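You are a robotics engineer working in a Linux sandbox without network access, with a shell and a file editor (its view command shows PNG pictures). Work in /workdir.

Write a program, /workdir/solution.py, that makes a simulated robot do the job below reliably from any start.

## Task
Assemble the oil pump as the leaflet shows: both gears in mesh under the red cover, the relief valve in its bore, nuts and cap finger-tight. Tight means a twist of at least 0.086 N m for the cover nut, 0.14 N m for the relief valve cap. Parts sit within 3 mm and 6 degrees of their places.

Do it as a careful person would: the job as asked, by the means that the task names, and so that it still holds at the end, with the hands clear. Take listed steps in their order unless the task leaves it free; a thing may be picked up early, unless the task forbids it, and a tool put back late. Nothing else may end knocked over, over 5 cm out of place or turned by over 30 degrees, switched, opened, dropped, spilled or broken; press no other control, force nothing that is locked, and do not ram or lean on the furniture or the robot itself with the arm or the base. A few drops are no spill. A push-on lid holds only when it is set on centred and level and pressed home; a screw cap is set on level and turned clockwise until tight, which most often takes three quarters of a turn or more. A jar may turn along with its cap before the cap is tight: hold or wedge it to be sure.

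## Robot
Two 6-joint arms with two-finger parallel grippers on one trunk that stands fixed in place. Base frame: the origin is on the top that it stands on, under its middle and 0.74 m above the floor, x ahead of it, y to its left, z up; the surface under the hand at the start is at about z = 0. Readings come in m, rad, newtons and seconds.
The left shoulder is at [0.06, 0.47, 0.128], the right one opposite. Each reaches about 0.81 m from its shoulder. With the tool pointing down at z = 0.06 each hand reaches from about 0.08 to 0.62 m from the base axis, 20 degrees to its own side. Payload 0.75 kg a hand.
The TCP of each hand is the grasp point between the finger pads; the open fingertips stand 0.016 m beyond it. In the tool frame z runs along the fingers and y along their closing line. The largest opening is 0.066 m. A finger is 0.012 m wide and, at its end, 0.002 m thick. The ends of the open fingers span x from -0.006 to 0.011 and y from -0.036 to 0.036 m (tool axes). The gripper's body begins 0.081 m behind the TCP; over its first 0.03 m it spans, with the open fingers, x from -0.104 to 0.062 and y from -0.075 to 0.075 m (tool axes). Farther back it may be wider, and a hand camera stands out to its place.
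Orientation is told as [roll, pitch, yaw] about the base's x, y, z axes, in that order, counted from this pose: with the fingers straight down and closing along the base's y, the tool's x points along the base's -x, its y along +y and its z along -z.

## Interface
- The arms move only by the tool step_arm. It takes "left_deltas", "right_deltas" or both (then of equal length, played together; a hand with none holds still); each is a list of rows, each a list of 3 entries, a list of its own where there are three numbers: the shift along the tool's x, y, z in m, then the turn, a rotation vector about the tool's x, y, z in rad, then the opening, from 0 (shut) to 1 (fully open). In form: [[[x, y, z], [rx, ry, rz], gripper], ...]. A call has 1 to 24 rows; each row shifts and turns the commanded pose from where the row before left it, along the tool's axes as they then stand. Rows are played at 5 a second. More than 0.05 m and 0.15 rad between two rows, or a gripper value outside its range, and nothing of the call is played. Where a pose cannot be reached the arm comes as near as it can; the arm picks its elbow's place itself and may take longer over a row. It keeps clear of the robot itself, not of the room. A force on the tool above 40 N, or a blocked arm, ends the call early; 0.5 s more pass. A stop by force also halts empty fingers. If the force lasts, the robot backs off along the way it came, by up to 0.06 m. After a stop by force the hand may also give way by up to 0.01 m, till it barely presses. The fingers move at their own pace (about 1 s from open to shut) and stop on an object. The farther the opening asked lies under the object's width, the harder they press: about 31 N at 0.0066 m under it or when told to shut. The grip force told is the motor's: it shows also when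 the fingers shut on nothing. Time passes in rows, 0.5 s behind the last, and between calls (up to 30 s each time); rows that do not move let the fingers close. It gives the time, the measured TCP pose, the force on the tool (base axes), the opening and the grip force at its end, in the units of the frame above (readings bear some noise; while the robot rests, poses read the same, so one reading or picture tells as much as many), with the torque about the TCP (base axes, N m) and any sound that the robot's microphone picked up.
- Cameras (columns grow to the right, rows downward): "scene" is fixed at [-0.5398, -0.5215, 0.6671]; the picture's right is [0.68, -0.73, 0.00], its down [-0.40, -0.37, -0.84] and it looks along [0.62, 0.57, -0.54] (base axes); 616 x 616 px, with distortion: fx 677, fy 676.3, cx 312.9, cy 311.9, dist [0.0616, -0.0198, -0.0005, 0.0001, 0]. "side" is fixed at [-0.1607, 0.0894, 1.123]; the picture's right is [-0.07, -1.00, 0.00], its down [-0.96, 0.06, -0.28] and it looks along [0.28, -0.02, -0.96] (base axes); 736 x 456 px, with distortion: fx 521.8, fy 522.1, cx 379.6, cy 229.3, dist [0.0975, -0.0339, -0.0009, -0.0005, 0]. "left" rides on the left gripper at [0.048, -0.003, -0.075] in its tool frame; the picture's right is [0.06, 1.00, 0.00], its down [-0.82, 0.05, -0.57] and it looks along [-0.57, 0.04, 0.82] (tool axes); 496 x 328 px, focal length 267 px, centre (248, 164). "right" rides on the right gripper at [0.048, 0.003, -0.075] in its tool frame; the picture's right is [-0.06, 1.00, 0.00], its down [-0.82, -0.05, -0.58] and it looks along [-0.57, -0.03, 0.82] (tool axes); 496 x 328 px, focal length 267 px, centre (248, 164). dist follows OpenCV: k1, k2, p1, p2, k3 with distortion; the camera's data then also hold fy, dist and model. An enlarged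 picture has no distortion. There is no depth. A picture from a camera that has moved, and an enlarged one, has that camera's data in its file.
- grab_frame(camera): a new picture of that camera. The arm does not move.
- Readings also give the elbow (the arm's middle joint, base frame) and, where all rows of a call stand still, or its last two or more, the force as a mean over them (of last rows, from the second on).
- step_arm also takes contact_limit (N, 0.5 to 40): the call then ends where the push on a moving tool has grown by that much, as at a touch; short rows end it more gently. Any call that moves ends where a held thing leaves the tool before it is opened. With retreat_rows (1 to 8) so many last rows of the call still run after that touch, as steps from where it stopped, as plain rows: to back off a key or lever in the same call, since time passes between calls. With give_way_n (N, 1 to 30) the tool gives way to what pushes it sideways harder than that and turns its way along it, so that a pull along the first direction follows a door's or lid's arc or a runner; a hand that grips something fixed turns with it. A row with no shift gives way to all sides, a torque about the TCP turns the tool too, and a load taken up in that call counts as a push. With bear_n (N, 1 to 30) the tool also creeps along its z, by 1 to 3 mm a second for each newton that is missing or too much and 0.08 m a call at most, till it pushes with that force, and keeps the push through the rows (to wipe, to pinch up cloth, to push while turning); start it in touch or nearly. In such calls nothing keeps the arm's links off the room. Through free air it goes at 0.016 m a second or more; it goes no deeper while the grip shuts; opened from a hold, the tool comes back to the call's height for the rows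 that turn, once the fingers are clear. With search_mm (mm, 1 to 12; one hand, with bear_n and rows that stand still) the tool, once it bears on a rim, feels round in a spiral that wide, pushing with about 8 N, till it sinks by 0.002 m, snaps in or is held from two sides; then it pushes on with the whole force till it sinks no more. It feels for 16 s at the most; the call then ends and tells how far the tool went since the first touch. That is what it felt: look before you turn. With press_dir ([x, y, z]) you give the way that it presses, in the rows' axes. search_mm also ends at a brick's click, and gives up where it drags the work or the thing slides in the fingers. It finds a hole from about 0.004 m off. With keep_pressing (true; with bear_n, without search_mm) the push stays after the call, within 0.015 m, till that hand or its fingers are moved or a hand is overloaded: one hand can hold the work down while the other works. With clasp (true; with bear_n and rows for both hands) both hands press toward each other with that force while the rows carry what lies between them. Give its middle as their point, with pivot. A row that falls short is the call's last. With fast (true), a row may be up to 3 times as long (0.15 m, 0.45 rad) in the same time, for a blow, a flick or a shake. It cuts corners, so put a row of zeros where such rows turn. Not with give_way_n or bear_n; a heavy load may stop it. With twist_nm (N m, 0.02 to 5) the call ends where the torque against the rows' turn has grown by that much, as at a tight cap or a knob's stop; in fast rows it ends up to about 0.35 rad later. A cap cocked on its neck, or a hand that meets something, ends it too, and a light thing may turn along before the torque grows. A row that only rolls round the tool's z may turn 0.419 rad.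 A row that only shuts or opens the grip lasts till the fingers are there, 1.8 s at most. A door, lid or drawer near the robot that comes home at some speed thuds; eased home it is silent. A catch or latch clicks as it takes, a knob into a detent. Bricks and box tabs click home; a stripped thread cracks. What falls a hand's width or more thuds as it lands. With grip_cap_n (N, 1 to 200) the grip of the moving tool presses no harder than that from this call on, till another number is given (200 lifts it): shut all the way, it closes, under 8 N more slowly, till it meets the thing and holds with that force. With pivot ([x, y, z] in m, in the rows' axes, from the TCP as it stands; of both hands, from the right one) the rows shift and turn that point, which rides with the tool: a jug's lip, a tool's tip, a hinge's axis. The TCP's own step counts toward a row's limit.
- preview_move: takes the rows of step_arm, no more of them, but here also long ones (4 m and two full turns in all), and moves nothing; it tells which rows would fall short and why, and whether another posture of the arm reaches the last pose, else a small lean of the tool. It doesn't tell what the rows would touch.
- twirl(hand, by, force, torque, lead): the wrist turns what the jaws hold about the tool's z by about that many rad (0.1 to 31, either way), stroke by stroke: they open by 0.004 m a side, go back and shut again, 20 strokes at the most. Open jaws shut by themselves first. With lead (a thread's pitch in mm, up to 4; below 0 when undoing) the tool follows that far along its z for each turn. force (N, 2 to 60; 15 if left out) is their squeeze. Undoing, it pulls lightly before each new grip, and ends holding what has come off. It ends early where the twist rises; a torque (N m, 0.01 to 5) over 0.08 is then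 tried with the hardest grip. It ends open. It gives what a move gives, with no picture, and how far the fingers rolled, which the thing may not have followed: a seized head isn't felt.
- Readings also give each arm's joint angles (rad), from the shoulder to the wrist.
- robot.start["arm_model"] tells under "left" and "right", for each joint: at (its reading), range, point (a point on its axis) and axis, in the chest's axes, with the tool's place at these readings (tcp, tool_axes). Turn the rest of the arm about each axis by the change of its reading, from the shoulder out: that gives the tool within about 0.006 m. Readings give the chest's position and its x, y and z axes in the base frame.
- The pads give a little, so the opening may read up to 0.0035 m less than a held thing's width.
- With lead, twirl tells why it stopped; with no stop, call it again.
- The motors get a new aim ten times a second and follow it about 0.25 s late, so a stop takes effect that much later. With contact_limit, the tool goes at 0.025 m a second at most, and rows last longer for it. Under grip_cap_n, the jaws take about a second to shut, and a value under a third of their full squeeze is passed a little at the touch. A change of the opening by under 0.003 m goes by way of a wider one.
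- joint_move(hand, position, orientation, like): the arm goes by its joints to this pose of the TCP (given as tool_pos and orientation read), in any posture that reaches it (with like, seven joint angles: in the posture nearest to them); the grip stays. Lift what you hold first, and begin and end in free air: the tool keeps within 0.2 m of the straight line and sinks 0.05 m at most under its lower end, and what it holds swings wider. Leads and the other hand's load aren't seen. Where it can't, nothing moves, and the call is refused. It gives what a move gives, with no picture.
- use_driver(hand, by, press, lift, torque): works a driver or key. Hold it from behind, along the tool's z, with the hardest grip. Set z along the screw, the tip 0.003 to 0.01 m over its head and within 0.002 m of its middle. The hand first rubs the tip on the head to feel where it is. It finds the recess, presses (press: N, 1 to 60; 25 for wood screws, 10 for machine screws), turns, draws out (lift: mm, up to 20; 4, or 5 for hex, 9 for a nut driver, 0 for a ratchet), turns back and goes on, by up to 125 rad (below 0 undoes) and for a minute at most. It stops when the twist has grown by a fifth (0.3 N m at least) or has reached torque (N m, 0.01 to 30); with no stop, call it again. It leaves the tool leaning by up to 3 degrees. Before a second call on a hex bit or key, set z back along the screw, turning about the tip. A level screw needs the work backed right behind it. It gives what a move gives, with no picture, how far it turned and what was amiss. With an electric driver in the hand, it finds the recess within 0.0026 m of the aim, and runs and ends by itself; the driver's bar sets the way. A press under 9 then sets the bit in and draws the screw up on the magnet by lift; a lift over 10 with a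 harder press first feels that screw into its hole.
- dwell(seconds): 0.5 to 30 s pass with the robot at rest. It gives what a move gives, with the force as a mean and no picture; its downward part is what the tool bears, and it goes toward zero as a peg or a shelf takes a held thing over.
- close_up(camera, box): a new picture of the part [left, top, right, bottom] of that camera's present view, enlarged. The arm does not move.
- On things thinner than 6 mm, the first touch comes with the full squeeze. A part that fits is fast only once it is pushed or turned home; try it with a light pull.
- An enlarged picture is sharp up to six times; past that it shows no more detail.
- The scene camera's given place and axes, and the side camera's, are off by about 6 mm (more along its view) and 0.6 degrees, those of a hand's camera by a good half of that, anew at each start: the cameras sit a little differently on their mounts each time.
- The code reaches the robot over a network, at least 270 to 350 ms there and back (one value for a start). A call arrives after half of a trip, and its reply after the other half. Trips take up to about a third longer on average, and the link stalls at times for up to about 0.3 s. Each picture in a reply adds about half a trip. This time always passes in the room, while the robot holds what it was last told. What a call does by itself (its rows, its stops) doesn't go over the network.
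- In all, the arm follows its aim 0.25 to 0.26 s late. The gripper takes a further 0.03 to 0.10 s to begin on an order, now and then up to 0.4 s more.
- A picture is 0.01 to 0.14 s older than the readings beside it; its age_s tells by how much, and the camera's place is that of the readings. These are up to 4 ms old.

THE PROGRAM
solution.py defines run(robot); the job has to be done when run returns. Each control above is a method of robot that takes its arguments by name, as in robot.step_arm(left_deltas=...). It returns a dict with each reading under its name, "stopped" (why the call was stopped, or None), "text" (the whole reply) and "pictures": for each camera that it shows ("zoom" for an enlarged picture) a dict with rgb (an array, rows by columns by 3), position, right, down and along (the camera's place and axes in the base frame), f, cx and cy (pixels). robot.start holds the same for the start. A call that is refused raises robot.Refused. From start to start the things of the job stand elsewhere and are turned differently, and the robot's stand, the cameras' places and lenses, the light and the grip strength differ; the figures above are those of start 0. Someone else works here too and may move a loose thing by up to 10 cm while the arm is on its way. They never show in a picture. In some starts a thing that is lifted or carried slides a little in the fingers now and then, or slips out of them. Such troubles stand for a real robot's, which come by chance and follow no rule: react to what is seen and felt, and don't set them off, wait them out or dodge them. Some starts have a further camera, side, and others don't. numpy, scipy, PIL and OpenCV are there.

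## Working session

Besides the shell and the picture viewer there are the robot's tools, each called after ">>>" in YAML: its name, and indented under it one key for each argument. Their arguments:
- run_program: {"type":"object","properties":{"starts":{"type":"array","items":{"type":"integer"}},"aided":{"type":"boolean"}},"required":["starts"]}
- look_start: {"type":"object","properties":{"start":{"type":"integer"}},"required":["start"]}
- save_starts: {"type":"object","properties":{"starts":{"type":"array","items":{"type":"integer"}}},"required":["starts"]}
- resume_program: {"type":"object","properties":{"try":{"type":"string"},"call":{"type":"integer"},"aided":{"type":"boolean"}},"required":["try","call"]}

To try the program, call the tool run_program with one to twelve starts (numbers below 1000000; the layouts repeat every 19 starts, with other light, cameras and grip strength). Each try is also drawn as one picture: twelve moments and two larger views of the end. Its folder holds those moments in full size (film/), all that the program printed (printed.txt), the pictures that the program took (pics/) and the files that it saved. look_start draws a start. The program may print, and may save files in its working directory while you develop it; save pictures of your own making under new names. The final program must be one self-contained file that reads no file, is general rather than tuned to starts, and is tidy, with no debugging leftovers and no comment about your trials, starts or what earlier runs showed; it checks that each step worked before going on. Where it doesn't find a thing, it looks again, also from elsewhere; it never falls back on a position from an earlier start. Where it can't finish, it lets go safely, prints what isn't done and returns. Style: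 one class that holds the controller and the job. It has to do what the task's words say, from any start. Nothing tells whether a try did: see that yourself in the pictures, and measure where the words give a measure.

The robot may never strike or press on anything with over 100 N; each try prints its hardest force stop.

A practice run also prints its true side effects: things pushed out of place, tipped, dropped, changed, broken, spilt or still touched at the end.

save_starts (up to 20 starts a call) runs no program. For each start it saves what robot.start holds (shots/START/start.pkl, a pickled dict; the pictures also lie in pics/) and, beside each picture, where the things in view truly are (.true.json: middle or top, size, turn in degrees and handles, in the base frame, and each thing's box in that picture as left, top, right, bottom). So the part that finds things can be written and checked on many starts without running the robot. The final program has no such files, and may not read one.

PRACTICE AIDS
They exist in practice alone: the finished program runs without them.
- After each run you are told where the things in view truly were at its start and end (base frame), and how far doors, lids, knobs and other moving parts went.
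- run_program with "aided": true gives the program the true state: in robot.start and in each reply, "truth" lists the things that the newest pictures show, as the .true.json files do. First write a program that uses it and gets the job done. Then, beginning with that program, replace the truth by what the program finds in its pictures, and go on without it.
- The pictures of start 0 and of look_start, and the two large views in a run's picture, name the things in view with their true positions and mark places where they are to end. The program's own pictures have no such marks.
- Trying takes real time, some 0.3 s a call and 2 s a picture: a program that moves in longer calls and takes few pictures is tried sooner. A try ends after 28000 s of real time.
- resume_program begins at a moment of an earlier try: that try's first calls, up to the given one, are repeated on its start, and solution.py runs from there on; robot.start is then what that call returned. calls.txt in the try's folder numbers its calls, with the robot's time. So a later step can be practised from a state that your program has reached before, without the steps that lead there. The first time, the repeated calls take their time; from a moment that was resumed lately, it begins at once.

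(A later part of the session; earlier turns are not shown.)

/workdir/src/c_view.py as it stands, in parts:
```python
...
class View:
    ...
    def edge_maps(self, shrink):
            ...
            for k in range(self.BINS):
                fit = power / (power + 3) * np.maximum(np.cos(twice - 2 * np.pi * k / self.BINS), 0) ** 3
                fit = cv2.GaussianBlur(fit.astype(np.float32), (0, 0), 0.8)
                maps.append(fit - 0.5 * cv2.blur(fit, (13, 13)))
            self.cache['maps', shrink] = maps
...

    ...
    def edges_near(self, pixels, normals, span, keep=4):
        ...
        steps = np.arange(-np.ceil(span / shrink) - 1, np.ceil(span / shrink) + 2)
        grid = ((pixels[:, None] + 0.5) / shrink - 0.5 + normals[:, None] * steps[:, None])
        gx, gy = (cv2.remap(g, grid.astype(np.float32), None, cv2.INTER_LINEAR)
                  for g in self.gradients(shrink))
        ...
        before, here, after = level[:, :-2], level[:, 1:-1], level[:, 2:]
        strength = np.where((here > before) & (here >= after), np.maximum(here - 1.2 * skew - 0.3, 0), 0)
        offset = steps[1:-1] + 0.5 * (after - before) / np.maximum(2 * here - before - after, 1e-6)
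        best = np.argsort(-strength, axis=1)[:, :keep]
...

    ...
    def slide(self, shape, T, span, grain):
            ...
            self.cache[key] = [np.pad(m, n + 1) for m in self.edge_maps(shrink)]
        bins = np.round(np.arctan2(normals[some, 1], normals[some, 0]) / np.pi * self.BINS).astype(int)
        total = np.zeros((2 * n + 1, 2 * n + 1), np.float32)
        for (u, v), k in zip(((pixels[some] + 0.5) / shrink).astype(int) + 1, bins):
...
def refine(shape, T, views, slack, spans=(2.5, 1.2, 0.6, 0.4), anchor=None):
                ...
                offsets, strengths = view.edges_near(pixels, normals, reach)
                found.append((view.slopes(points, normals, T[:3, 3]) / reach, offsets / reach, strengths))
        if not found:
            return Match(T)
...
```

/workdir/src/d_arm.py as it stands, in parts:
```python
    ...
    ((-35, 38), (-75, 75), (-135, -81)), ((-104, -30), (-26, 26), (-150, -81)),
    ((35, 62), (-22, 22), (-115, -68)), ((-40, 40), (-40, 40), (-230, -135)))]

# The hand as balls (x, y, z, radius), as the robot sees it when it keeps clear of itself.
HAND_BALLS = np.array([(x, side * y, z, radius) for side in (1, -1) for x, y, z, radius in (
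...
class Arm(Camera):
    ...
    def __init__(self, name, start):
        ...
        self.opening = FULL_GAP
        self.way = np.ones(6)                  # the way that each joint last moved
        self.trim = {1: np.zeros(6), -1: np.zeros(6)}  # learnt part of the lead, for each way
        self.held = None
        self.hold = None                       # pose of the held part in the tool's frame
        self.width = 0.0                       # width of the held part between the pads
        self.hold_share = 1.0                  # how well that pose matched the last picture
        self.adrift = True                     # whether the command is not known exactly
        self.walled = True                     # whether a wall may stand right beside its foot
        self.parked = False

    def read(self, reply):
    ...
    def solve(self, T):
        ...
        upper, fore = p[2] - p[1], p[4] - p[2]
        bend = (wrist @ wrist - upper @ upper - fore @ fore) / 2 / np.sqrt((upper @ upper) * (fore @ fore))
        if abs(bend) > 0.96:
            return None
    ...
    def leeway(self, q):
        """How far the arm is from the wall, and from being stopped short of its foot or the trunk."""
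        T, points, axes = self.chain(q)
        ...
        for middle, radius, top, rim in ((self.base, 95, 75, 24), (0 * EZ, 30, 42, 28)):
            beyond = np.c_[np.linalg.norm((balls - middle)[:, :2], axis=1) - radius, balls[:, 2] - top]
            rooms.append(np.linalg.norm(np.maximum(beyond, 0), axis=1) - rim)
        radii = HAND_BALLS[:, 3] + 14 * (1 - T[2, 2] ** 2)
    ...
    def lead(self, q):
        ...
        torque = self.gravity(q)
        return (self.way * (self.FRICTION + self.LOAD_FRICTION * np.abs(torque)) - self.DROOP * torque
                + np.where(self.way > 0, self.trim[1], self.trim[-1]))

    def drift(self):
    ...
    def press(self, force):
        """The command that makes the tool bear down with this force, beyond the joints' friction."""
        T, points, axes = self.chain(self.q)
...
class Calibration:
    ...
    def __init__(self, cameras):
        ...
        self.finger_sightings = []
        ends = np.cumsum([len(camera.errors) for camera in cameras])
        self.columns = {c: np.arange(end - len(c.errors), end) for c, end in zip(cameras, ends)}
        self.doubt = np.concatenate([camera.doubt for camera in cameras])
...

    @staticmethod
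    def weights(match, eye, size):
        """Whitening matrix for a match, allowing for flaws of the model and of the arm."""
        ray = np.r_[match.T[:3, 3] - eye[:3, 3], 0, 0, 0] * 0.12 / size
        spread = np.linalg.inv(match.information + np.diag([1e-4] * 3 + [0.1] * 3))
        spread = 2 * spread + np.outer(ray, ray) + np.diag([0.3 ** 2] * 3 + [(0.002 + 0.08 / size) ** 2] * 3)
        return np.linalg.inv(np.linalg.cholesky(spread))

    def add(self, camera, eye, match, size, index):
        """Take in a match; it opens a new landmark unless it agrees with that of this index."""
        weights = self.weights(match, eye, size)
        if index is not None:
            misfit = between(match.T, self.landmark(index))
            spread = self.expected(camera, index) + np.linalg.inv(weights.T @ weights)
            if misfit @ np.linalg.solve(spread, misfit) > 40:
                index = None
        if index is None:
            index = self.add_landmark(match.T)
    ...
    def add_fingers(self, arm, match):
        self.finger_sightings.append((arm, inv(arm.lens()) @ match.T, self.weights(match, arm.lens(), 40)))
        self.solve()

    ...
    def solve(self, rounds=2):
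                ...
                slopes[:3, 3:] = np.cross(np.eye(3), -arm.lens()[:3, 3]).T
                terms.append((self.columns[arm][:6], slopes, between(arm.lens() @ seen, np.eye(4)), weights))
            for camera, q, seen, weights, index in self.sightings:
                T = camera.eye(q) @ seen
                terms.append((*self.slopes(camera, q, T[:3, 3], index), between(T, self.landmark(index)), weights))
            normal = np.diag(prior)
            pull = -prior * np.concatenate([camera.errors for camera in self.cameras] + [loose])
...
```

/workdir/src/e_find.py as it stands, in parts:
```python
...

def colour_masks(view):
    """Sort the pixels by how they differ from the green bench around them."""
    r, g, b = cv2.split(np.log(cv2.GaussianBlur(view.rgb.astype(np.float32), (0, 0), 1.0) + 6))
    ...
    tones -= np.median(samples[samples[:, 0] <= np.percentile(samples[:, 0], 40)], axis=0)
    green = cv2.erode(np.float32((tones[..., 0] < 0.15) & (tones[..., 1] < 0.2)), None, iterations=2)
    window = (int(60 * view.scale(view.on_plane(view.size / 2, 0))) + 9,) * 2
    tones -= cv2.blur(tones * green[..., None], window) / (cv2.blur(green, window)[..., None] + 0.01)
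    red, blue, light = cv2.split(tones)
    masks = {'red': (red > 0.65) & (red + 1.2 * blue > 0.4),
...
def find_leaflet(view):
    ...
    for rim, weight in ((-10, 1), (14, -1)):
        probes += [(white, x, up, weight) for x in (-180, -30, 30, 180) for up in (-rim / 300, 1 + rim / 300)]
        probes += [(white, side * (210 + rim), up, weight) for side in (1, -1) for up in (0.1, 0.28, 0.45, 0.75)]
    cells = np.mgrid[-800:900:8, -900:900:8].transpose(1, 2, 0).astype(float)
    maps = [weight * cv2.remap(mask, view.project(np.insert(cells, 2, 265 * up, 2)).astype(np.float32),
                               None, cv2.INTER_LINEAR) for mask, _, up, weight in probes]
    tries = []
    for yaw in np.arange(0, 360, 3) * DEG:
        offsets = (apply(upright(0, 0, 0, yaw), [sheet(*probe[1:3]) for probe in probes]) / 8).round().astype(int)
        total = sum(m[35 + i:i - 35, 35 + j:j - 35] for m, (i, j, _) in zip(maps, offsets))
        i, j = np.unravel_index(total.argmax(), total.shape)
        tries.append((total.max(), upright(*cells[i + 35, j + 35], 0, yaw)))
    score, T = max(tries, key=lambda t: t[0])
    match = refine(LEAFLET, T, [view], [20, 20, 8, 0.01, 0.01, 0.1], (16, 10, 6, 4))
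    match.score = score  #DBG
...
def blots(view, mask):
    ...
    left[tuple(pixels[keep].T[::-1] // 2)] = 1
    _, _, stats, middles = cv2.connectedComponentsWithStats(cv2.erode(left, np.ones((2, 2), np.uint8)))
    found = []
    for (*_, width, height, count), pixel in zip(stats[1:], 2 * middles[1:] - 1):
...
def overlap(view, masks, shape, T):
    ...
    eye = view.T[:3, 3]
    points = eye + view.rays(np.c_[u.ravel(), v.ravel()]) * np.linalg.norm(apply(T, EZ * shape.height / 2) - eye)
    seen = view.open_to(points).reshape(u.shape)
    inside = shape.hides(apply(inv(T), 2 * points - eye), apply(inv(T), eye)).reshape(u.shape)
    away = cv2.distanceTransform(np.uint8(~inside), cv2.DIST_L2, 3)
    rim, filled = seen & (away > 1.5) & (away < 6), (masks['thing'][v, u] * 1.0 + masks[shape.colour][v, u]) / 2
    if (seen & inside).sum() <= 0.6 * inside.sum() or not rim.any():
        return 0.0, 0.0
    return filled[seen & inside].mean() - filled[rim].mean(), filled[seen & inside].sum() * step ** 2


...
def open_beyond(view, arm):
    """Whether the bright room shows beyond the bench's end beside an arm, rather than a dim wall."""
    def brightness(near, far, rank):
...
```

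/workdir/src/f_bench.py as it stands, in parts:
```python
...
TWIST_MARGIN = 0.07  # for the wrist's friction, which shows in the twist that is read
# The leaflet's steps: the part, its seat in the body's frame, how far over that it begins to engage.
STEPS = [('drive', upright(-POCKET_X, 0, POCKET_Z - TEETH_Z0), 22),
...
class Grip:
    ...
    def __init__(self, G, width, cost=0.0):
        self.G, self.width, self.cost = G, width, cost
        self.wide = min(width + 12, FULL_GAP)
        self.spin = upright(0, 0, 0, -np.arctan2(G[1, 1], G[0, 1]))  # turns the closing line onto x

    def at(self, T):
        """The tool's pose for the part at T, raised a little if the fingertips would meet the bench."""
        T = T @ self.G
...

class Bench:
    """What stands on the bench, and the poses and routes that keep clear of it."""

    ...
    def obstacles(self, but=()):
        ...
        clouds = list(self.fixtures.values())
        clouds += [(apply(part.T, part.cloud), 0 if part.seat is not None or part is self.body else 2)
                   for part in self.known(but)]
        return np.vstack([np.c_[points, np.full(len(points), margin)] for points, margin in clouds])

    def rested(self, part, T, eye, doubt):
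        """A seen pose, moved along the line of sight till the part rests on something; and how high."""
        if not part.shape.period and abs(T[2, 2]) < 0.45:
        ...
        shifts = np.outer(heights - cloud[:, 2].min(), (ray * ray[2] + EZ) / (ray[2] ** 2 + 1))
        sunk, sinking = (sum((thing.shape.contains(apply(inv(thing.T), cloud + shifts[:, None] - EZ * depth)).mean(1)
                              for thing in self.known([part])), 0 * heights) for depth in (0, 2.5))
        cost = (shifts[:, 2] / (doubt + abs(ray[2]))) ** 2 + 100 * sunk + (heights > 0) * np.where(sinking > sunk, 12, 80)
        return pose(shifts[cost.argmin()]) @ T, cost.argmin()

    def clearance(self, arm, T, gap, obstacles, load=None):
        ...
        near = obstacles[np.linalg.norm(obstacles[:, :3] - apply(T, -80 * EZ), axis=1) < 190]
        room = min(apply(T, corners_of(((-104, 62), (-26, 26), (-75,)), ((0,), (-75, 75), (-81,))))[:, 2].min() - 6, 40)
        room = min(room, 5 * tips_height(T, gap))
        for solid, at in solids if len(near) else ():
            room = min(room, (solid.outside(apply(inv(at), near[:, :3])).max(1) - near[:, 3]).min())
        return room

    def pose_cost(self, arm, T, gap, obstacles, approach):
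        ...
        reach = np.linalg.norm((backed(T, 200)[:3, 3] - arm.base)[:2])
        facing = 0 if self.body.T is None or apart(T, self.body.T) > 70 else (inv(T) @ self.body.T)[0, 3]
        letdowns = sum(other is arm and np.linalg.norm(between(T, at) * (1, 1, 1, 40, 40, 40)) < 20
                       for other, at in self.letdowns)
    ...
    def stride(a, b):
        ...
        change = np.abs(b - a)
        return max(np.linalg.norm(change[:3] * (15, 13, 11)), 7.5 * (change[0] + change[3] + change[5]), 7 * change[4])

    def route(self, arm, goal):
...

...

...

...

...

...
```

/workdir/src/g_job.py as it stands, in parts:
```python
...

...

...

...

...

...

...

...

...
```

```bash
cd /workdir; cat > tmp/e2.py <<'EOF'
import sys; sys.path.insert(0,'/workdir')
from ed import sub
sub('c_view.py',
'''                fit = power / (power + 3) * np.maximum(np.cos(twice - 2 * np.pi * k / self.BINS), 0) ** 3
                fit = cv2.GaussianBlur(fit.astype(np.float32), (0, 0), 0.8)
''','''                aligned = np.maximum(np.cos(twice - 2 * np.pi * k / self.BINS), 0) ** 3
                fit = cv2.GaussianBlur(np.float32(power / (power + 3) * aligned), (0, 0), 0.8)
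''',
'''        strength = np.where((here > before) & (here >= after), np.maximum(here - 1.2 * skew - 0.3, 0), 0)
''','''        peak = (here > before) & (here >= after)
        strength = np.where(peak, np.maximum(here - 1.2 * skew - 0.3, 0), 0)
''',
'''        bins = np.round(np.arctan2(normals[some, 1], normals[some, 0]) / np.pi * self.BINS).astype(int)
''','''        directions = np.arctan2(normals[some, 1], normals[some, 0])
        bins = np.round(directions / np.pi * self.BINS).astype(int)
''',
'''                found.append((view.slopes(points, normals, T[:3, 3]) / reach, offsets / reach, strengths))
''','''                slopes = view.slopes(points, normals, T[:3, 3])
                found.append((slopes / reach, offsets / reach, strengths))
''',
'''        grid = ((pixels[:, None] + 0.5) / shrink - 0.5 + normals[:, None] * steps[:, None])
''','''        grid = (pixels[:, None] + 0.5) / shrink - 0.5 + normals[:, None] * steps[:, None]
''')
sub('d_arm.py',
'''        bend = (wrist @ wrist - upper @ upper - fore @ fore) / 2 / np.sqrt((upper @ upper) * (fore @ fore))
''','''        squares = np.array([upper @ upper, fore @ fore])
        bend = (wrist @ wrist - squares.sum()) / 2 / np.sqrt(squares.prod())
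''',
'''"""How far the arm is from the wall, and from being stopped short of its foot or the trunk."""''',
'''"""How far the arm is from the wall, and from being stopped near its foot or the trunk."""''',
'''            beyond = np.c_[np.linalg.norm((balls - middle)[:, :2], axis=1) - radius, balls[:, 2] - top]
''','''            out = np.linalg.norm((balls - middle)[:, :2], axis=1)
            beyond = np.c_[out - radius, balls[:, 2] - top]
''',
'''        return (self.way * (self.FRICTION + self.LOAD_FRICTION * np.abs(torque)) - self.DROOP * torque
                + np.where(self.way > 0, self.trim[1], self.trim[-1]))
''','''        friction = self.FRICTION + self.LOAD_FRICTION * np.abs(torque)
        trim = np.where(self.way > 0, self.trim[1], self.trim[-1])
        return self.way * friction - self.DROOP * torque + trim
''',
'''"""The command that makes the tool bear down with this force, beyond the joints' friction."""''',
'''"""The command that makes the tool bear down with this force, beyond the friction."""''',
'''        spread = 2 * spread + np.outer(ray, ray) + np.diag([0.3 ** 2] * 3 + [(0.002 + 0.08 / size) ** 2] * 3)
        return np.linalg.inv(np.linalg.cholesky(spread))
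''','''        flaws = np.outer(ray, ray) + np.diag([0.3] * 3 + [0.002 + 0.08 / size] * 3) ** 2
        return np.linalg.inv(np.linalg.cholesky(2 * spread + flaws))
''',
'''        self.finger_sightings.append((arm, inv(arm.lens()) @ match.T, self.weights(match, arm.lens(), 40)))
''','''        weights = self.weights(match, arm.lens(), 40)
        self.finger_sightings.append((arm, inv(arm.lens()) @ match.T, weights))
''',
'''                terms.append((self.columns[arm][:6], slopes, between(arm.lens() @ seen, np.eye(4)), weights))
''','''                misfit = between(arm.lens() @ seen, np.eye(4))
                terms.append((self.columns[arm][:6], slopes, misfit, weights))
''',
'''                terms.append((*self.slopes(camera, q, T[:3, 3], index), between(T, self.landmark(index)), weights))
''','''                misfit = between(T, self.landmark(index))
                terms.append((*self.slopes(camera, q, T[:3, 3], index), misfit, weights))
''',
'''        self.way = np.ones(6)                  # the way that each joint last moved
        self.trim = {1: np.zeros(6), -1: np.zeros(6)}  # learnt part of the lead, for each way
        self.held = None
        self.hold = None                       # pose of the held part in the tool's frame
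        self.width = 0.0                       # width of the held part between the pads
        self.hold_share = 1.0                  # how well that pose matched the last picture
        self.adrift = True                     # whether the command is not known exactly
        self.walled = True                     # whether a wall may stand right beside its foot
''','''        self.trim = {1: np.zeros(6), -1: np.zeros(6)}  # learnt part of the lead, for each way
        self.way = np.ones(6)  # the way that each joint last moved
        self.held = None       # the part between the fingers
        self.hold = None       # its pose in the tool's frame
        self.hold_share = 1.0  # how well that pose matched the last picture
        self.width = 0.0       # its width between the pads
        self.adrift = True     # whether the command is not known exactly
        self.walled = True     # whether a wall may stand right beside the arm's foot
''',
'''        ends = np.cumsum([len(camera.errors) for camera in cameras])
''','''        ends = np.cumsum([len(camera.errors) for camera in cameras])
''')
sub('e_find.py',
'''    green = cv2.erode(np.float32((tones[..., 0] < 0.15) & (tones[..., 1] < 0.2)), None, iterations=2)
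''','''    green = np.float32((tones[..., 0] < 0.15) & (tones[..., 1] < 0.2))
    green = cv2.erode(green, None, iterations=2)[..., None]
''',
'''    tones -= cv2.blur(tones * green[..., None], window) / (cv2.blur(green, window)[..., None] + 0.01)
''','''    tones -= cv2.blur(tones * green, window) / (cv2.blur(green, window)[..., None] + 0.01)
''',
'''        probes += [(white, x, up, weight) for x in (-180, -30, 30, 180) for up in (-rim / 300, 1 + rim / 300)]
        probes += [(white, side * (210 + rim), up, weight) for side in (1, -1) for up in (0.1, 0.28, 0.45, 0.75)]
    cells = np.mgrid[-800:900:8, -900:900:8].transpose(1, 2, 0).astype(float)
    maps = [weight * cv2.remap(mask, view.project(np.insert(cells, 2, 265 * up, 2)).astype(np.float32),
                               None, cv2.INTER_LINEAR) for mask, _, up, weight in probes]
    tries = []
    for yaw in np.arange(0, 360, 3) * DEG:
        offsets = (apply(upright(0, 0, 0, yaw), [sheet(*probe[1:3]) for probe in probes]) / 8).round().astype(int)
''','''        probes += [(white, x, up, weight)
                   for x in (-180, -30, 30, 180) for up in (-rim / 300, 1 + rim / 300)]
        probes += [(white, x, up, weight)
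                   for x in (210 + rim, -210 - rim) for up in (0.1, 0.28, 0.45, 0.75)]
    cells = np.mgrid[-800:900:8, -900:900:8].transpose(1, 2, 0).astype(float)
    maps, points, tries = [], [], []
    for mask, x, up, weight in probes:
        points.append(sheet(x, up))
        pixels = view.project(np.insert(cells, 2, points[-1][2], 2))
        maps.append(weight * cv2.remap(mask, np.float32(pixels), None, cv2.INTER_LINEAR))
    for yaw in np.arange(0, 360, 3) * DEG:
        offsets = (apply(upright(0, 0, 0, yaw), points) / 8).round().astype(int)
''',
'''    _, _, stats, middles = cv2.connectedComponentsWithStats(cv2.erode(left, np.ones((2, 2), np.uint8)))
''','''    left = cv2.erode(left, np.ones((2, 2), np.uint8))
    _, _, stats, middles = cv2.connectedComponentsWithStats(left)
''',
'''    points = eye + view.rays(np.c_[u.ravel(), v.ravel()]) * np.linalg.norm(apply(T, EZ * shape.height / 2) - eye)
''','''    distance = np.linalg.norm(apply(T, EZ * shape.height / 2) - eye)
    points = eye + view.rays(np.c_[u.ravel(), v.ravel()]) * distance
''',
'''    rim, filled = seen & (away > 1.5) & (away < 6), (masks['thing'][v, u] * 1.0 + masks[shape.colour][v, u]) / 2
''','''    rim = seen & (away > 1.5) & (away < 6)
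    filled = (masks['thing'][v, u] * 1.0 + masks[shape.colour][v, u]) / 2
''',
'''    return filled[seen & inside].mean() - filled[rim].mean(), filled[seen & inside].sum() * step ** 2
''','''    covered = filled[seen & inside]
    return covered.mean() - filled[rim].mean(), covered.sum() * step ** 2
''',
'''"""Whether the bright room shows beyond the bench's end beside an arm, rather than a dim wall."""''',
'''"""Whether the bright room, and no dim wall, shows beyond the bench's end beside an arm."""''')
sub('f_bench.py',
'''# The leaflet's steps: the part, its seat in the body's frame, how far over that it begins to engage.''',
'''# The leaflet's steps: the part, its seat in the body's frame, and how far over that it engages.''',
'''"""The tool's pose for the part at T, raised a little if the fingertips would meet the bench."""''',
'''"""The tool's pose for the part at T, raised a little if the tips would meet the bench."""''',
'''        clouds += [(apply(part.T, part.cloud), 0 if part.seat is not None or part is self.body else 2)
                   for part in self.known(but)]
''','''        for part in self.known(but):
            loose = part.seat is None and part is not self.body
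            clouds.append((apply(part.T, part.cloud), 2 if loose else 0))
''',
'''"""A seen pose, moved along the line of sight till the part rests on something; and how high."""''',
'''"""A seen pose, moved along the line of sight till the part rests; and at what height."""''',
'''        sunk, sinking = (sum((thing.shape.contains(apply(inv(thing.T), cloud + shifts[:, None] - EZ * depth)).mean(1)
                              for thing in self.known([part])), 0 * heights) for depth in (0, 2.5))
        cost = (shifts[:, 2] / (doubt + abs(ray[2]))) ** 2 + 100 * sunk + (heights > 0) * np.where(sinking > sunk, 12, 80)
''','''        sunk, sinking = np.zeros((2, len(heights)))
        for thing in self.known([part]):
            for share, depth in ((sunk, 0), (sinking, 2.5)):
                points = apply(inv(thing.T), cloud + shifts[:, None] - EZ * depth)
                share += thing.shape.contains(points).mean(1)
        cost = (shifts[:, 2] / (doubt + abs(ray[2]))) ** 2 + 100 * sunk
        cost += (heights > 0) * np.where(sinking > sunk, 12, 80)
''',
'''        room = min(apply(T, corners_of(((-104, 62), (-26, 26), (-75,)), ((0,), (-75, 75), (-81,))))[:, 2].min() - 6, 40)
        room = min(room, 5 * tips_height(T, gap))
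        for solid, at in solids if len(near) else ():
            room = min(room, (solid.outside(apply(inv(at), near[:, :3])).max(1) - near[:, 3]).min())
''','''        room = min(apply(T, PALM_RIM)[:, 2].min() - 6, 5 * tips_height(T, gap), 40)
        for solid, at in solids if len(near) else ():
            room = min(room, (solid.outside(apply(inv(at), near[:, :3])).max(1) - near[:, 3]).min())
''',
'''        facing = 0 if self.body.T is None or apart(T, self.body.T) > 70 else (inv(T) @ self.body.T)[0, 3]
''','''        at_body = self.body.T is not None and apart(T, self.body.T) <= 70
        facing = (inv(T) @ self.body.T)[0, 3] if at_body else 0
''',
'''        return max(np.linalg.norm(change[:3] * (15, 13, 11)), 7.5 * (change[0] + change[3] + change[5]), 7 * change[4])
''','''        return max(np.linalg.norm(change[:3] * (15, 13, 11)),
                   7.5 * (change[0] + change[3] + change[5]), 7 * change[4])
''',
'''            lowest = apply(T @ arm.hold, arm.held.cloud)[:, 2].min() if arm.held else T[2, 3] - TIP_Z
''','''            lowest = T[2, 3] - TIP_Z
            if arm.held:
                lowest = apply(T @ arm.hold, arm.held.cloud)[:, 2].min()
''',
'''        def clear(a, b):
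            key = a.tobytes(), b.tobytes(), wanted
            if key not in checked:
                steps = np.linspace(a, b, int(2 * self.stride(a, b)) + 2)
                checked[key] = all(room(q) > min(wanted, *[r - 2 + 3 * self.stride(q, e) for e, r in ends])
                                   for q in steps)
''','''        def needed(q):
            return min(wanted, *[given - 2 + 3 * self.stride(q, at) for at, given in ends])

        def clear(a, b):
            key = a.tobytes(), b.tobytes(), wanted
            if key not in checked:
                steps = np.linspace(a, b, int(2 * self.stride(a, b)) + 2)
                checked[key] = all(room(q) > needed(q) for q in steps)
''',
'''            vias = [] if detours else [None]
            while len(vias) < detours:
                place = start[:3, 3] + random.random() * (end - start)[:3, 3] + random.normal(0, 90, 3)
                place[0], place[2] = np.clip(place[0], 0, 280 if arm.held else 420), random.uniform(130, 280)
                via = arm.solve(pose(place, DOWN))
                if via is not None:
                    via[5] = arm.q[5] + (goal - arm.q)[5] * random.choice([0, 1, random.uniform(-0.5, 1.5)])
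                    vias += [via] * int(abs(via[5]) < 3)
            routes = [[q for q in (arm.q, up, via, down, goal) if q is not None]
                      for up, via, down in itertools.product(ups, vias, downs)]
            for waypoints in sorted(routes, key=lambda route: sum(map(self.stride, route, route[1:]))):
''','''            vias = list(itertools.islice(high_poses, detours)) or [None]
            routes = [[q for q in (arm.q, up, via, down, goal) if q is not None]
                      for up, via, down in itertools.product(ups, vias, downs)]
            routes.sort(key=lambda route: sum(map(self.stride, route, route[1:])))
            for waypoints in routes:
''',
'''        random = np.random.default_rng(0)
        for detours''','''        high_poses = self.high_poses(arm, goal)
        for detours''',
'''    def route(self, arm, goal):
''','''    @staticmethod
    def high_poses(arm, goal):
        """Joint angles scattered high over the way to a goal, for detours."""
        start, end = arm.tool()[:3, 3], arm.tool(goal)[:3, 3]
        random = np.random.default_rng(0)
        for _ in range(2000):
            x, y, _ = start + random.random() * (end - start) + random.normal(0, 90, 3)
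            place = np.clip(x, 0, 280 if arm.held else 420), y, random.uniform(130, 280)
            q = arm.solve(pose(place, DOWN))
            if q is not None:
                share = random.choice([0, 1, random.uniform(-0.5, 1.5)])
                q[5] = arm.q[5] + share * (goal - arm.q)[5]
                if abs(q[5]) < 3:
                    yield q

    def route(self, arm, goal):
''',
'''"""Poses high over the bench: the arm, the tool's pose and the cells that its camera sees."""''',
'''"""Poses high over the bench: the arm, the tool's pose and the cells in its view."""''',
'''        for arm, bearing, reach, yaw in itertools.product(self.arms, (5, 30, 55, 80), (275, 380), range(0, 360, 45)):
''','''        options = itertools.product(self.arms, (5, 30, 55, 80), (275, 380), range(0, 360, 45))
        for arm, bearing, reach, yaw in options:
''',
'''                found.append((arm, T, near & view.open_to(BENCH_CELLS) & view.open_to(BENCH_CELLS + 70 * EZ)))
''','''                seen = view.open_to(BENCH_CELLS) & view.open_to(BENCH_CELLS + 70 * EZ)
                found.append((arm, T, near & seen))
''',
'''"""A tool pose nearby from which the hand's camera sees the most of the body past its load."""''',
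'''"""A tool pose nearby from which the camera sees the most of the body past the load."""''',
'''                costs[key] = self.pose_cost(arm, T, gap, obstacles, approach) if T[2, 2] < -0.4 else np.inf
''','''                steep = T[2, 2] < -0.4
                costs[key] = self.pose_cost(arm, T, gap, obstacles, approach) if steep else np.inf
''',
'''                taking += cost(arm, T, grip.wide, backed(T, 35)) + 40 * abs(T[2, 1]) if abs(T[2, 1]) < 0.7 else np.inf
''','''                if abs(T[2, 1]) >= 0.7:
                    continue
                taking += cost(arm, T, grip.wide, backed(T, 35)) + 40 * abs(T[2, 1])
''',
'''"""The best (cost, arm, first tool pose, angle) of a stroke that turns a part at this place."""''',
'''"""The best (cost, arm, first tool pose, angle) of a stroke that turns a part there."""''',
'''            costs = [self.pose_cost(arm, T, 1.16 * grip.width + 4, obstacles, raised(T, 35)) for T in poses]
''','''            costs = [self.pose_cost(arm, T, grip.loose, obstacles, raised(T, 35)) for T in poses]
''',
'''        self.wide = min(width + 12, FULL_GAP)
''','''        self.wide = min(width + 12, FULL_GAP)  # the opening for coming down on the part
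        self.loose = 1.16 * width + 4          # the opening for passing a hexagon's corners
''',
'''        room = cKDTree(low[low[:, 2] < 120, :2]).query(spots)[0] - np.ptp(part.box, axis=1)[:3 if tilt else 2].max() / 2
        cost = np.where(room < 14, np.inf, 0.03 * np.linalg.norm(spots - part.T[:2, 3], axis=1) - np.minimum(room, 50))
        for T in (part.T, self.body.T):
            base = min((arm.base[:2] for arm in self.arms), key=lambda base: np.linalg.norm(base - T[:2, 3]))
            reach = np.linalg.norm(spots - base, axis=1)
''','''        size = np.ptp(part.box, axis=1)[:3 if tilt else 2].max()
        room = cKDTree(low[low[:, 2] < 120, :2]).query(spots)[0] - size / 2
        cost = 0.03 * np.linalg.norm(spots - part.T[:2, 3], axis=1) - np.minimum(room, 50)
        cost[room < 14] = np.inf
        for T in (part.T, self.body.T):
            nearer = min(self.arms, key=lambda arm: apart(pose(arm.base), T))
            reach = np.linalg.norm(spots - nearer.base[:2], axis=1)
''',
'''        """An arm and a grip that set a part down in the open, at the first of these tilts that will do."""
        leans = [lean for lean in range(-180, 180, 12) if abs(abs(lean) - tilt_of(source) / DEG) < 62]
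        for shifts in ((0,), (4, -4, 7, -7)):
            grips = grips_of(part.kind, tuple(leans), np.inf, shifts)
            for tilt in tilts:
                _, arm, grip, _ = self.cheapest(part, self.arms, grips, source, self.free_spots(part, tilt), 35, True)
''','''        """An arm and a grip that set a part down in the open, at the first tilt that will do."""
        lying = tilt_of(source) / DEG
        leans = tuple(lean for lean in range(-180, 180, 12) if abs(abs(lean) - lying) < 62)
        for shifts in ((0,), (4, -4, 7, -7)):
            grips = grips_of(part.kind, leans, np.inf, shifts)
            for tilt in tilts:
                spots = self.free_spots(part, tilt)
                _, arm, grip, _ = self.cheapest(part, self.arms, grips, source, spots, 35, True)
''',
'''        """An arm and a grip that set a part down upright, or nearer to that than it is at source."""
        tilts = [tilt for tilt in RELEASES.get(part.kind, [0]) if not tilt or tilt < tilt_of(source) / DEG - 30]
''','''        """An arm and a grip that set a part down upright, or more nearly so than at source."""
        lying = tilt_of(source) / DEG
        tilts = [tilt for tilt in RELEASES.get(part.kind, [0]) if not tilt or tilt < lying - 30]
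''',
'''"""A pose for setting the held part down: upright, or else lying so that it can be righted."""''',
'''"""A pose for setting the held part down: upright, or lying so that it can be righted."""''',
'''            options = [self.cheapest(part, [arm], grips, None, [T], 35, True) for T in self.free_spots(part, tilt)]
''','''            options = [self.cheapest(part, [arm], grips, None, [T], 35, True)
                       for T in self.free_spots(part, tilt)]
''')
sub('d_arm.py',
'''(-40, 40), (-230, -135)))]
''','''(-40, 40), (-230, -135)))]
PALM_RIM = corners_of(((-104, 62), (-26, 26), (-75,)), ((0,), (-75, 75), (-81,)))
''')
sub('g_job.py',
'''        self.steps = [(spare.pop([part.kind for part in spare].index(kind)), *rest) for kind, *rest in STEPS]
''','''        self.steps = [(spare.pop([part.kind for part in spare].index(kind)), seat, engage)
                      for kind, seat, engage in STEPS]
''',
'''"""Set a doubtful command afresh, as rows only tell changes of it, and bend a stretched elbow."""''',
'''"""Set a doubtful command afresh, as rows only change it, and bend a stretched elbow."""''',
'''        command = arm.balance(arm.q + max(0.5 - arm.q[2], 0) * np.array([0, -0.52, 1, 0, -0.48, 0])) - drift
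        T = arm.chain(command)[0]
''','''        bend = max(0.5 - arm.q[2], 0) * np.array([0, -0.52, 1, 0, -0.48, 0])
        command = arm.balance(arm.q + bend) - drift
        T = arm.chain(command)[0]
        angles = Rotation.from_matrix(T[:3, :3] @ DOWN).as_euler('xyz')
''',
'''                       orientation=Rotation.from_matrix(T[:3, :3] @ DOWN).as_euler('xyz').tolist(),
                       like=np.insert(command, 2, 0).tolist())
''','''                       orientation=angles.tolist(), like=np.insert(command, 2, 0).tolist())
''',
'''            turn = abs(command[5] - arm.command[5]) / 0.41 if rolls else np.linalg.norm(step[3:]) / 0.145
            pieces = int(max(np.linalg.norm(step[:3]) / 46, turn)) + 1
''','''            turn = abs(command[5] - arm.command[5]) if rolls else np.linalg.norm(step[3:])
            pieces = int(max(np.linalg.norm(step[:3]) / 46, turn / (0.41 if rolls else 0.145))) + 1
''',
'''            reply = self.order('step_arm', **{arm.name + '_deltas': rows[first:first + 24]}, **options)
''','''            deltas = {arm.name + '_deltas': rows[first:first + 24]}
            reply = self.order('step_arm', **deltas, **options)
''',
'''        count = int(run[-1] / pace) + 3
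        speed = np.minimum(np.minimum(np.arange(1, count + 1) / 2, (np.arange(count, 0, -1) / 3) ** 2), 1)
''','''        row = np.arange(int(run[-1] / pace) + 3) + 1
        speed = np.minimum(np.minimum(row / 2, (row[::-1] / 3) ** 2), 1)
''',
'''            miss = between(arm.tool(), T)
            if np.linalg.norm(miss * (1, 1, 0.5, 25, 25, 15)) < tolerance + 0.13 * max(tries - 2, 0):
''','''            miss = np.linalg.norm(between(arm.tool(), T) * (1, 1, 0.5, 25, 25, 15))
            if miss < tolerance + 0.13 * max(tries - 2, 0):
''',
'''        self.send(arm, [arm.balance(arm.q)] * (3 + int(abs(arm.gap - max(arm.opening, arm.width)) / 12)))
''','''        run = abs(arm.gap - max(arm.opening, arm.width))
        self.send(arm, [arm.balance(arm.q)] * (3 + int(run / 12)))
''',
'''        flat = np.clip((whole.project(apply(T, corners_of(box))) - whole.centre) / whole.f, -1, 1) if box is not WHOLE_VIEW else np.array([[-1.0, -1], [1, 1]])
''','''        flat = np.array([[-1.0, -1.0], [1.0, 1.0]])
        if box is not WHOLE_VIEW:
            pixels = whole.project(apply(T, corners_of(box)))
            flat = np.clip((pixels - whole.centre) / whole.f, -1, 1)
''',
'''        reply = self.robot.close_up(camera=camera.name, box=[int(v) for v in np.r_[corner, corner + size]])
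''','''        bounds = [int(bound) for bound in np.r_[corner, corner + size]]
        reply = self.robot.close_up(camera=camera.name, box=bounds)
''',
'''        hands = [solid for arm in self.arms for solid in arm.solids(arm.tool(), arm.gap)[:4 if arm is camera else None]]
''','''        hands = [solid for arm in self.arms
                 for solid in arm.solids(arm.tool(), arm.gap)[:4 if arm is camera else None]]
''',
'''        seen = match.share > 0.58 and match.count > 60 and abs(tilt_of(match.T) - tilt_of(part.T)) < 0.25
''','''        tipped = abs(tilt_of(match.T) - tilt_of(part.T))
        seen = match.share > 0.58 and match.count > 60 and tipped < 0.25
''',
'''        body = self.body
        if body.landmark is None or self.calibration.expected(arm, body.landmark)[:3, :3].trace() > 2:
            return False
        view = self.view_of(arm, body, 8)
        match = refine(body.shape, body.T, [view], [1, 1, 0.3, 1e-4, 1e-4, 0.003], (2, 1.2, 0.6, 0.4))
''','''        body, mark = self.body, self.body.landmark
        if mark is None or self.calibration.expected(arm, mark)[:3, :3].trace() > 2:
            return False
        view, slack = self.view_of(arm, body, 8), [1, 1, 0.3, 1e-4, 1e-4, 0.003]
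        match = refine(body.shape, body.T, [view], slack, (2, 1.2, 0.6, 0.4))
''',
'''                    for x in (-3, 0, 3) for z in np.arange(-6, deep, 1.2) for swing in np.arange(-4, 5) * 0.08]
''','''                    for x in (-3, 0, 3) for z in np.arange(-6, deep, 1.2)
                    for swing in np.arange(-4, 5) * 0.08]
''',
'''            for guess in slid[:5]:
                other = refine(part.shape, guess, [local], [1, 0.5, 4, 0.02, 0.2, 0.05], spans, arm.hold)
''','''            slack = [1, 0.5, 4, 0.02, 0.2, 0.05]
            for guess in slid[:5]:
                other = refine(part.shape, guess, [local], slack, spans, arm.hold)
''',
'''"""A part's pose in the body's frame, within this leeway of its seat; None if it is not there."""''',
'''"""A part's pose in the body's frame, within this leeway of its seat, or else None."""''',
'''        match = refine(part.shape, pose(ray * leeway * depth) @ guess, [view], [*leeway, 0.03, 0.03, 1],
                       (1.2, 0.6, 0.4, 0.3), upright(*part.T[:3, 3], yaw_of(guess)))
''','''        slack, anchor = [*leeway, 0.03, 0.03, 1], upright(*part.T[:3, 3], yaw_of(guess))
        guess = pose(ray * leeway * depth) @ guess
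        match = refine(part.shape, guess, [view], slack, (1.2, 0.6, 0.4, 0.3), anchor)
''',
'''        there = match.share > 0.55 and apart(found, part.seat) < 2.5 + aside and tilt_of(found) < 0.12
        return found if there else None
''','''        there = apart(found, part.seat) < 2.5 + aside and tilt_of(found) < 0.12
        return found if there and match.share > 0.55 else None
''',
'''        return [part for part in self.bench.parts if part.seat is None and all(arm.held is not part for arm in self.arms)]
''','''        held = [arm.held for arm in self.arms]
        return [part for part in self.bench.parts if part.seat is None and part not in held]
''',
'''                if all(part.T is not None for part in suspects) or not view.open_to(view.on_plane([pixel], -0.5))[0]:
''','''                explained = not view.open_to(view.on_plane([pixel], -0.5))[0]
                if explained or all(part.T is not None for part in suspects):
''',
'''"""Scan the bench through the fixed cameras, piece by piece, till the wanted parts are found."""''',
'''"""Scan the bench through the fixed cameras till the wanted parts are found."""''',
'''"""From a high pose, calibrate the arm on the parts that are known and scan for the others."""''',
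'''"""From a high pose, calibrate the arm on the known parts and scan for the others."""''',
'''        marks = [part for part in self.bench.known() if part.landmark is not None and 'rack' not in part.kind]
''','''        marks = [part for part in self.bench.known()
                 if part.landmark is not None and 'rack' not in part.kind]
''',
'''            if view.open_to(apply(part.T, part.cloud)).mean() > 0.8 and view.scale(part.T[:3, 3]) > 0.6:
''','''            in_view = view.open_to(apply(part.T, part.cloud)).mean() > 0.8
            if in_view and view.scale(part.T[:3, 3]) > 0.6:
''',
'''"""Find a part anew: as the cameras stand, then from lookouts, nearest to its last place first."""''',
'''"""Find a part anew: as the cameras stand, then from lookouts, first round its place."""''',
'''            arm, T, cells = max(lookouts, key=lambda lookout: weights[lookout[2]].sum() / (1 + bool(lookout[0].held)))
''','''            gains = [weights[cells].sum() / (2 if arm.held else 1) for arm, _, cells in lookouts]
            arm, T, cells = lookouts[np.argmax(gains)]
''',
'''"""Turn the hand's camera outward to see whether the elbow has room beyond the bench's end."""''',
'''"""Turn the hand's camera outward to see if the elbow has room beyond the bench's end."""''',
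'''                    weights += 30 * (np.linalg.norm(BENCH_CELLS[:, :2] - part.T[:2, 3], axis=1) < reach)
''','''                    weights += 30 * cells_near(part.T, reach)
''',
'''            weights += 20 * (np.linalg.norm(BENCH_CELLS[:, :2] - part.T[:2, 3], axis=1) < 130)
''','''            weights += 20 * cells_near(part.T, 130)
''',
'''"""Measure a part; returns the tool's pose for this grip, provided that it is still a good one."""''',
'''"""Measure a part; returns the tool's pose for this grip, if it is still a good one."""''',
'''"""The turns of a seat that are as good as each other; the idler's teeth meet the drive's gaps."""''',
'''"""The turns of a seat that will do; the idler's teeth have to meet the drive's gaps."""''',
'''        return [self.body.T @ seat @ upright(0, 0, 0, (first + turn) * DEG) for turn in range(0, 360, step)]
''','''        turns = (first + np.arange(0, 360, step)) * DEG
        return [self.body.T @ seat @ upright(0, 0, 0, turn) for turn in turns]
''',
'''"""An arm and a grip that take the part to its seat, or else to a better place on the bench."""''',
'''"""An arm and a grip that take the part to its seat, or else to a better place."""''',
'''        as_it_lies = [tilt for tilt in RESTS.get(part.kind, []) if tilt and abs(tilt - tilt_of(part.T) / DEG) < 30]
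        plan = (arm, grip) if arm else self.bench.righting(part, part.T) or self.bench.relay(part, part.T, as_it_lies)
''','''        lying = tilt_of(part.T) / DEG
        as_it_lies = [tilt for tilt in RESTS.get(part.kind, []) if tilt and abs(tilt - lying) < 30]
        plan = (arm, grip) if arm else self.bench.righting(part, part.T)
        plan = plan or self.bench.relay(part, part.T, as_it_lies)
''',
'''        threads = [(part, seat) for part, seat, _ in self.steps[len(self.fitted):] if part.kind in THREADS]

        def cost(T):
            return sum(self.bench.sweep(part, (T @ seat)[:3, 3], fixed)[0] for part, seat in threads)
''','''
        def cost(T):
            return sum(self.bench.sweep(part, (T @ seat)[:3, 3], fixed)[0]
                       for part, seat, _ in self.steps[len(self.fitted):] if part.kind in THREADS)
''',
'''        around = self.bench.obstacles([self.body] + [part for part, *_ in self.steps if part.seat is not None])
''','''        pump = [self.body] + [part for part, *_ in self.steps if part.seat is not None]
        around = self.bench.obstacles(pump)
''',
'''        targets = [T for T in targets if around.query(apply(T, self.body.cloud)[:, :2])[0].min() > 6]
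        best, target = min([(cost(T), T) for T in targets] + [(np.inf, None)], key=lambda option: option[0])
        grips = grips_of('body', (0, 15, -15))
        _, arm, grip, _ = self.bench.cheapest(self.body, self.arms, grips, self.body.T, [self.body.T], 35)
''','''        options = [(cost(T), T) for T in targets
                   if around.query(apply(T, self.body.cloud)[:, :2])[0].min() > 6]
        best, target = min(options, key=lambda option: option[0], default=(np.inf, None))
        grips, here = grips_of('body', (0, 15, -15)), self.body.T
        _, arm, grip, _ = self.bench.cheapest(self.body, self.arms, grips, here, [here], 35)
''',
'''        target = self.bench.cheapest(part, [arm], [Grip(inv(arm.hold), arm.width)], None, seats, engage + 20)[3]
''','''        grip = Grip(inv(arm.hold), arm.width)
        *_, target = self.bench.cheapest(part, [arm], [grip], None, seats, engage + 20)
''',
'''"""See that a part is on its seat or thread, if need be from other sides; returns its height."""''',
'''"""See that a part is on its seat or thread, if need be from elsewhere; tells how high."""''',
'''                grips = grips_of(part.kind, (0, 15, -15), 30)
                _, arm, grip, T = self.bench.cheapest(part, self.arms, grips, None, [raised(part.T, 35)], 5)
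''','''                grips, above = grips_of(part.kind, (0, 15, -15), 30), raised(part.T, 35)
                _, arm, grip, T = self.bench.cheapest(part, self.arms, grips, None, [above], 5)
''',
'''        poses = [raised(self.body.T, 1) @ part.seat @ grip.G for grip in grips_of(part.kind, (0,), 0)]
''','''        poses = [raised(self.body.T, 1) @ part.seat @ grip.G for grip in flats_of(part.kind)]
''',
'''"""Turn swiftly while the thread runs free, then feel for the twist; returns (angle, snug)."""''',
'''"""Turn fast while the thread runs free, then feel the twist; returns (angle, snug)."""''',
'''        self.attempt, arm.width = (arm, first), grips_of(part.kind, (0,), 0)[0].width
        loose = arm.opening = 1.16 * arm.width + 4
''','''        grip = flats_of(part.kind)[0]
        self.attempt, arm.width, arm.opening = (arm, first), grip.width, grip.loose
''',
'''self.set_fingers(arm, loose)''','''self.set_fingers(arm, grip.loose)''',
'''            turned, snug = self.stroke(arm, whole - wrap(yaw_of(first) - yaw_of(T)) + 0.06, twists, tight)
''','''            angle = whole - wrap(yaw_of(first) - yaw_of(T)) + 0.06
            turned, snug = self.stroke(arm, angle, twists, tight)
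''',
'''"""After a setback, bring the hands clear and give up the place of a part that has fallen."""''',
'''"""After a setback, bring the hands clear and search for a part that has fallen."""''',
'''"""Repeat an action till it tells of success, shunning the poses that fail while any are left."""''',
'''"""Repeat an action till it tells of success, shunning the poses that have failed."""''')
sub('f_bench.py',
'''        grip = grips_of(part.kind, (0,), 0)[0]
''','''        grip = flats_of(part.kind)[0]
''',
'''class Bench:
''','''def flats_of(kind):
    """The upright grips on the flats of a nut or the cap."""
    return grips_of(kind, (0,), 0)


class Bench:
''')
sub('e_find.py','''def colour_masks(view):
''','''def cells_near(T, distance):
    return np.linalg.norm(BENCH_CELLS[:, :2] - T[:2, 3], axis=1) < distance


def colour_masks(view):
''')
EOF
python3 tmp/e2.py; for f in src/*.py; do awk -v f=$f 'length>100 && !/#DBG$/ {print f":"NR": "$0}' $f; done; sh fin.sh; wc solution.py; cat t12.py t46.py dev.py | head -150
```

```text
src/g_job.py:358:                            if other.T is not None and (other is part or apart(other.T, match.T) < 15)):
  2171  12852 102782 solution.py
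from dev import *
exec(open('dbg.py').read()); os.chdir('tmp/w0')
class R: pass
def layout(s):
    r=R(); r.start=pickle.load(open(f'/workdir/shots/{s}/start.pkl','rb')); j=Dev(r); d={}
    for c in('side','scene'):
        for t in json.load(open(f'/workdir/shots/{s}/pics/000_{c}.true.json'))['things']:
            if t['name'] in NAMES: d[(t['name'],tuple(t['centre']))]=t
    for t in d.values():
        p=next(p for p in j.bench.parts if p.T is None and p.kind==NAMES[t['name']]); p.T=true_pose(t)
        if t['tilt']: p.T=upright(*p.T[:2,3])@p.resting({46:44}.get(t['tilt'],t['tilt']),{8:2.6,10:-1.6,15:-1.5,17:1.5}[s])
    p=undist(r.start['pictures']['side']); j.bench.set_fixture('leaflet',apply(find_leaflet(View(p,camera_pose(p))).T,LEAFLET_POINTS),15); j.search=lambda *a:None
    j.arms[0 if s in (8,16) else 1].walled=False
    return j
if __name__=='__main__':
  for s in list(range(19))[int(sys.argv[1])::2]:
    j=layout(s); out=[]; t0=time.time()
    for kind,seat,engage in STEPS:
        part=next(p for p in j.bench.parts if p.kind==kind and p not in j.fitted); o=kind[:3]+':'
        try:
          for n in range(4):
            seats=j.seats_for(kind,seat); a,g=j.choose_grip(part,seats,engage+27); gs=[Grip(g.G,g.width)]
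            c0=j.bench.pose_cost(a,part.T@g.G,g.wide,j.bench.obstacles([part]),backed(part.T@g.G,35))
            c,_,_,T=j.bench.cheapest(part,[a],gs,None,seats if g.G[2,2]<-.9 else [],engage+20)
            o+=a.name[0].upper()+('/%d'%round(180-tilt_of(g.G)/DEG) if g.G[2,2]>-.999 else '')
            if T is not None: o+='(%d,%d)'%(c0,c); break
            a.held=part; a.hold=inv(g.at(part.T))@part.T; a.width=g.width
            T=j.bench.resting_place(a); a.held=None; tilt=tilt_of(T)/DEG
            part.T=T; o+='>%d,%d,%d>'%(*T[:2,3],tilt)
          part.T=T; part.seat=inv(j.body.T)@T; j.fitted.append(part)
          if kind in THREADS: _,a,T,st=j.bench.sweep(part,part.T[:3,3],j.bench.obstacles([part])); o+="NOTURN" if a is None else a.name[0]+'%d'%round(st/DEG)
        except Setback as e: o+=' FAIL '+str(e); part.seat=seat; part.T=j.body.T@seat; j.fitted.append(part)
        out.append(o)
    print(s,round(time.time()-t0),*out,flush=True)
from dev import *
# replay of recognise on a saved close-up: run dir, state, call, camera, kind, propped
d,st,call,cam,kind,prop=sys.argv[1:7]; j=job_at(f'runs/{d}/state_{st}.pkl.gz')
c=[c for c in j.arms+j.watchers if c.name==cam][0]; p=pic('runs/'+d,int(call)); part=[p for p in j.bench.parts if p.kind==kind][0]
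if c in j.arms:
    t=[float(l.split()[1]) for l in open(f'runs/{d}/calls.txt') if l.split()[0]==call][0]
    c.q=[m for m in pickle.load(open(f'runs/{d}/moves.pkl','rb')) if m[1]<=t+.1 and m[0]==cam][-1][4]
P=np.array(list(map(float,sys.argv[7:10]))); part.T=None
v=View(p,c.eye(c.q),j.blockers(c)); t0=time.time()
like,m=recognise(v,unit(P-v.T[:3,3]),[part],int(prop)); print(like,m and (m.T[:3,3],yaw_of(m.T)/DEG,tilt_of(m.T)/DEG,m.parts),time.time()-t0)
cv2.imwrite('tmp/m.png',draw(v,[(part.shape,m.T if m else pose(P))],out=800))
import glob,pickle,os,sys,json,time
src=''.join(open(f).read() for f in sorted(glob.glob('/workdir/src/[a-y]_*.py')))
open('/workdir/tmp/lib_all.py','w').write(src)
exec(compile(src,'/workdir/tmp/lib_all.py','exec'))
from mont import mont
np.set_printoptions(precision=2,suppress=True,linewidth=170)
NAMES={'oil pump body':'body','drive gear':'drive','idler gear':'idler','pump cover':'cover','cover nut':'nut','relief plunger':'plunger','relief spring':'spring','relief valve cap':'cap'}
def true_pose(t):
    k=NAMES[t['name']]; c=np.array(t['centre'])*1000
    T=upright(c[0],c[1],t['foot_top_z'][0]*1000,t['yaw']*DEG)
    if k=='body': T=T@pose((0,-11.5,0))
    return T
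def draw(view,items,crop=None,out=500,gain=1.0):
    im=np.clip(view.rgb[:,:,::-1]*gain,0,255).astype('u1')
    px=[view.outline(s,T)[2] for s,T in items]
    l,t,r,b=0,0,im.shape[1],im.shape[0]
    if crop and len(px[0]):
        l,t=np.maximum(px[0].min(0)-crop,0).astype(int); r,b=np.minimum(px[0].max(0)+crop,view.size).astype(int)
    k=out/max(r-l,b-t)
    im=cv2.resize(im[t:b,l:r],None,fx=k,fy=k,interpolation=cv2.INTER_CUBIC)
    for p,c in zip(px,[(0,255,0),(255,0,255),(0,255,255),(255,255,0),(0,128,255)]*9):
        for u,v in (p+0.5-(l,t))*k-0.5: cv2.circle(im,(int(round(u*16)),int(round(v*16))),10,c,-1,cv2.LINE_AA,4)
    return im
def last(start=None):
    return sorted(glob.glob('/workdir/runs/*'+(f'_start{start}' if start is not None else '')))[-1]
def undist(p):
    if 'dist' not in p: return p
    K=np.array([[p['f'],0,p['cx']-.5],[0,p['fy'],p['cy']-.5],[0,0,1]]); K2=K.copy(); K2[1,1]=p['f']
    q=dict(p); q['rgb']=cv2.undistort(p['rgb'],K,p['dist'],None,K2); return q
def load_state(path):
    import gzip,types
    exec(open('/workdir/dbg.py').read(),globals())
    m=types.ModuleType('x'); m.__dict__.update(globals()); sys.modules['<run_path>']=sys.modules['solution']=m
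    return pickle.load(gzip.open(path))
def pic(d,n):
    k=[int(l.split()[0]) for l in open(d+'/calls.txt') if 'close_up' in l].index(n); n=sorted(int(os.path.basename(f).split('_')[0]) for f in glob.glob(d+'/pics/*_zoom.png'))[k]
    p=json.load(open(f'{d}/pics/{n:03d}_zoom.json')); p['rgb']=cv2.imread(f'{d}/pics/{n:03d}_zoom.png')[:,:,::-1]; return p
def job_at(path):
    st=load_state(path); j=Dev.__new__(Dev); j.__dict__.update(st); j.log=print; return j
```

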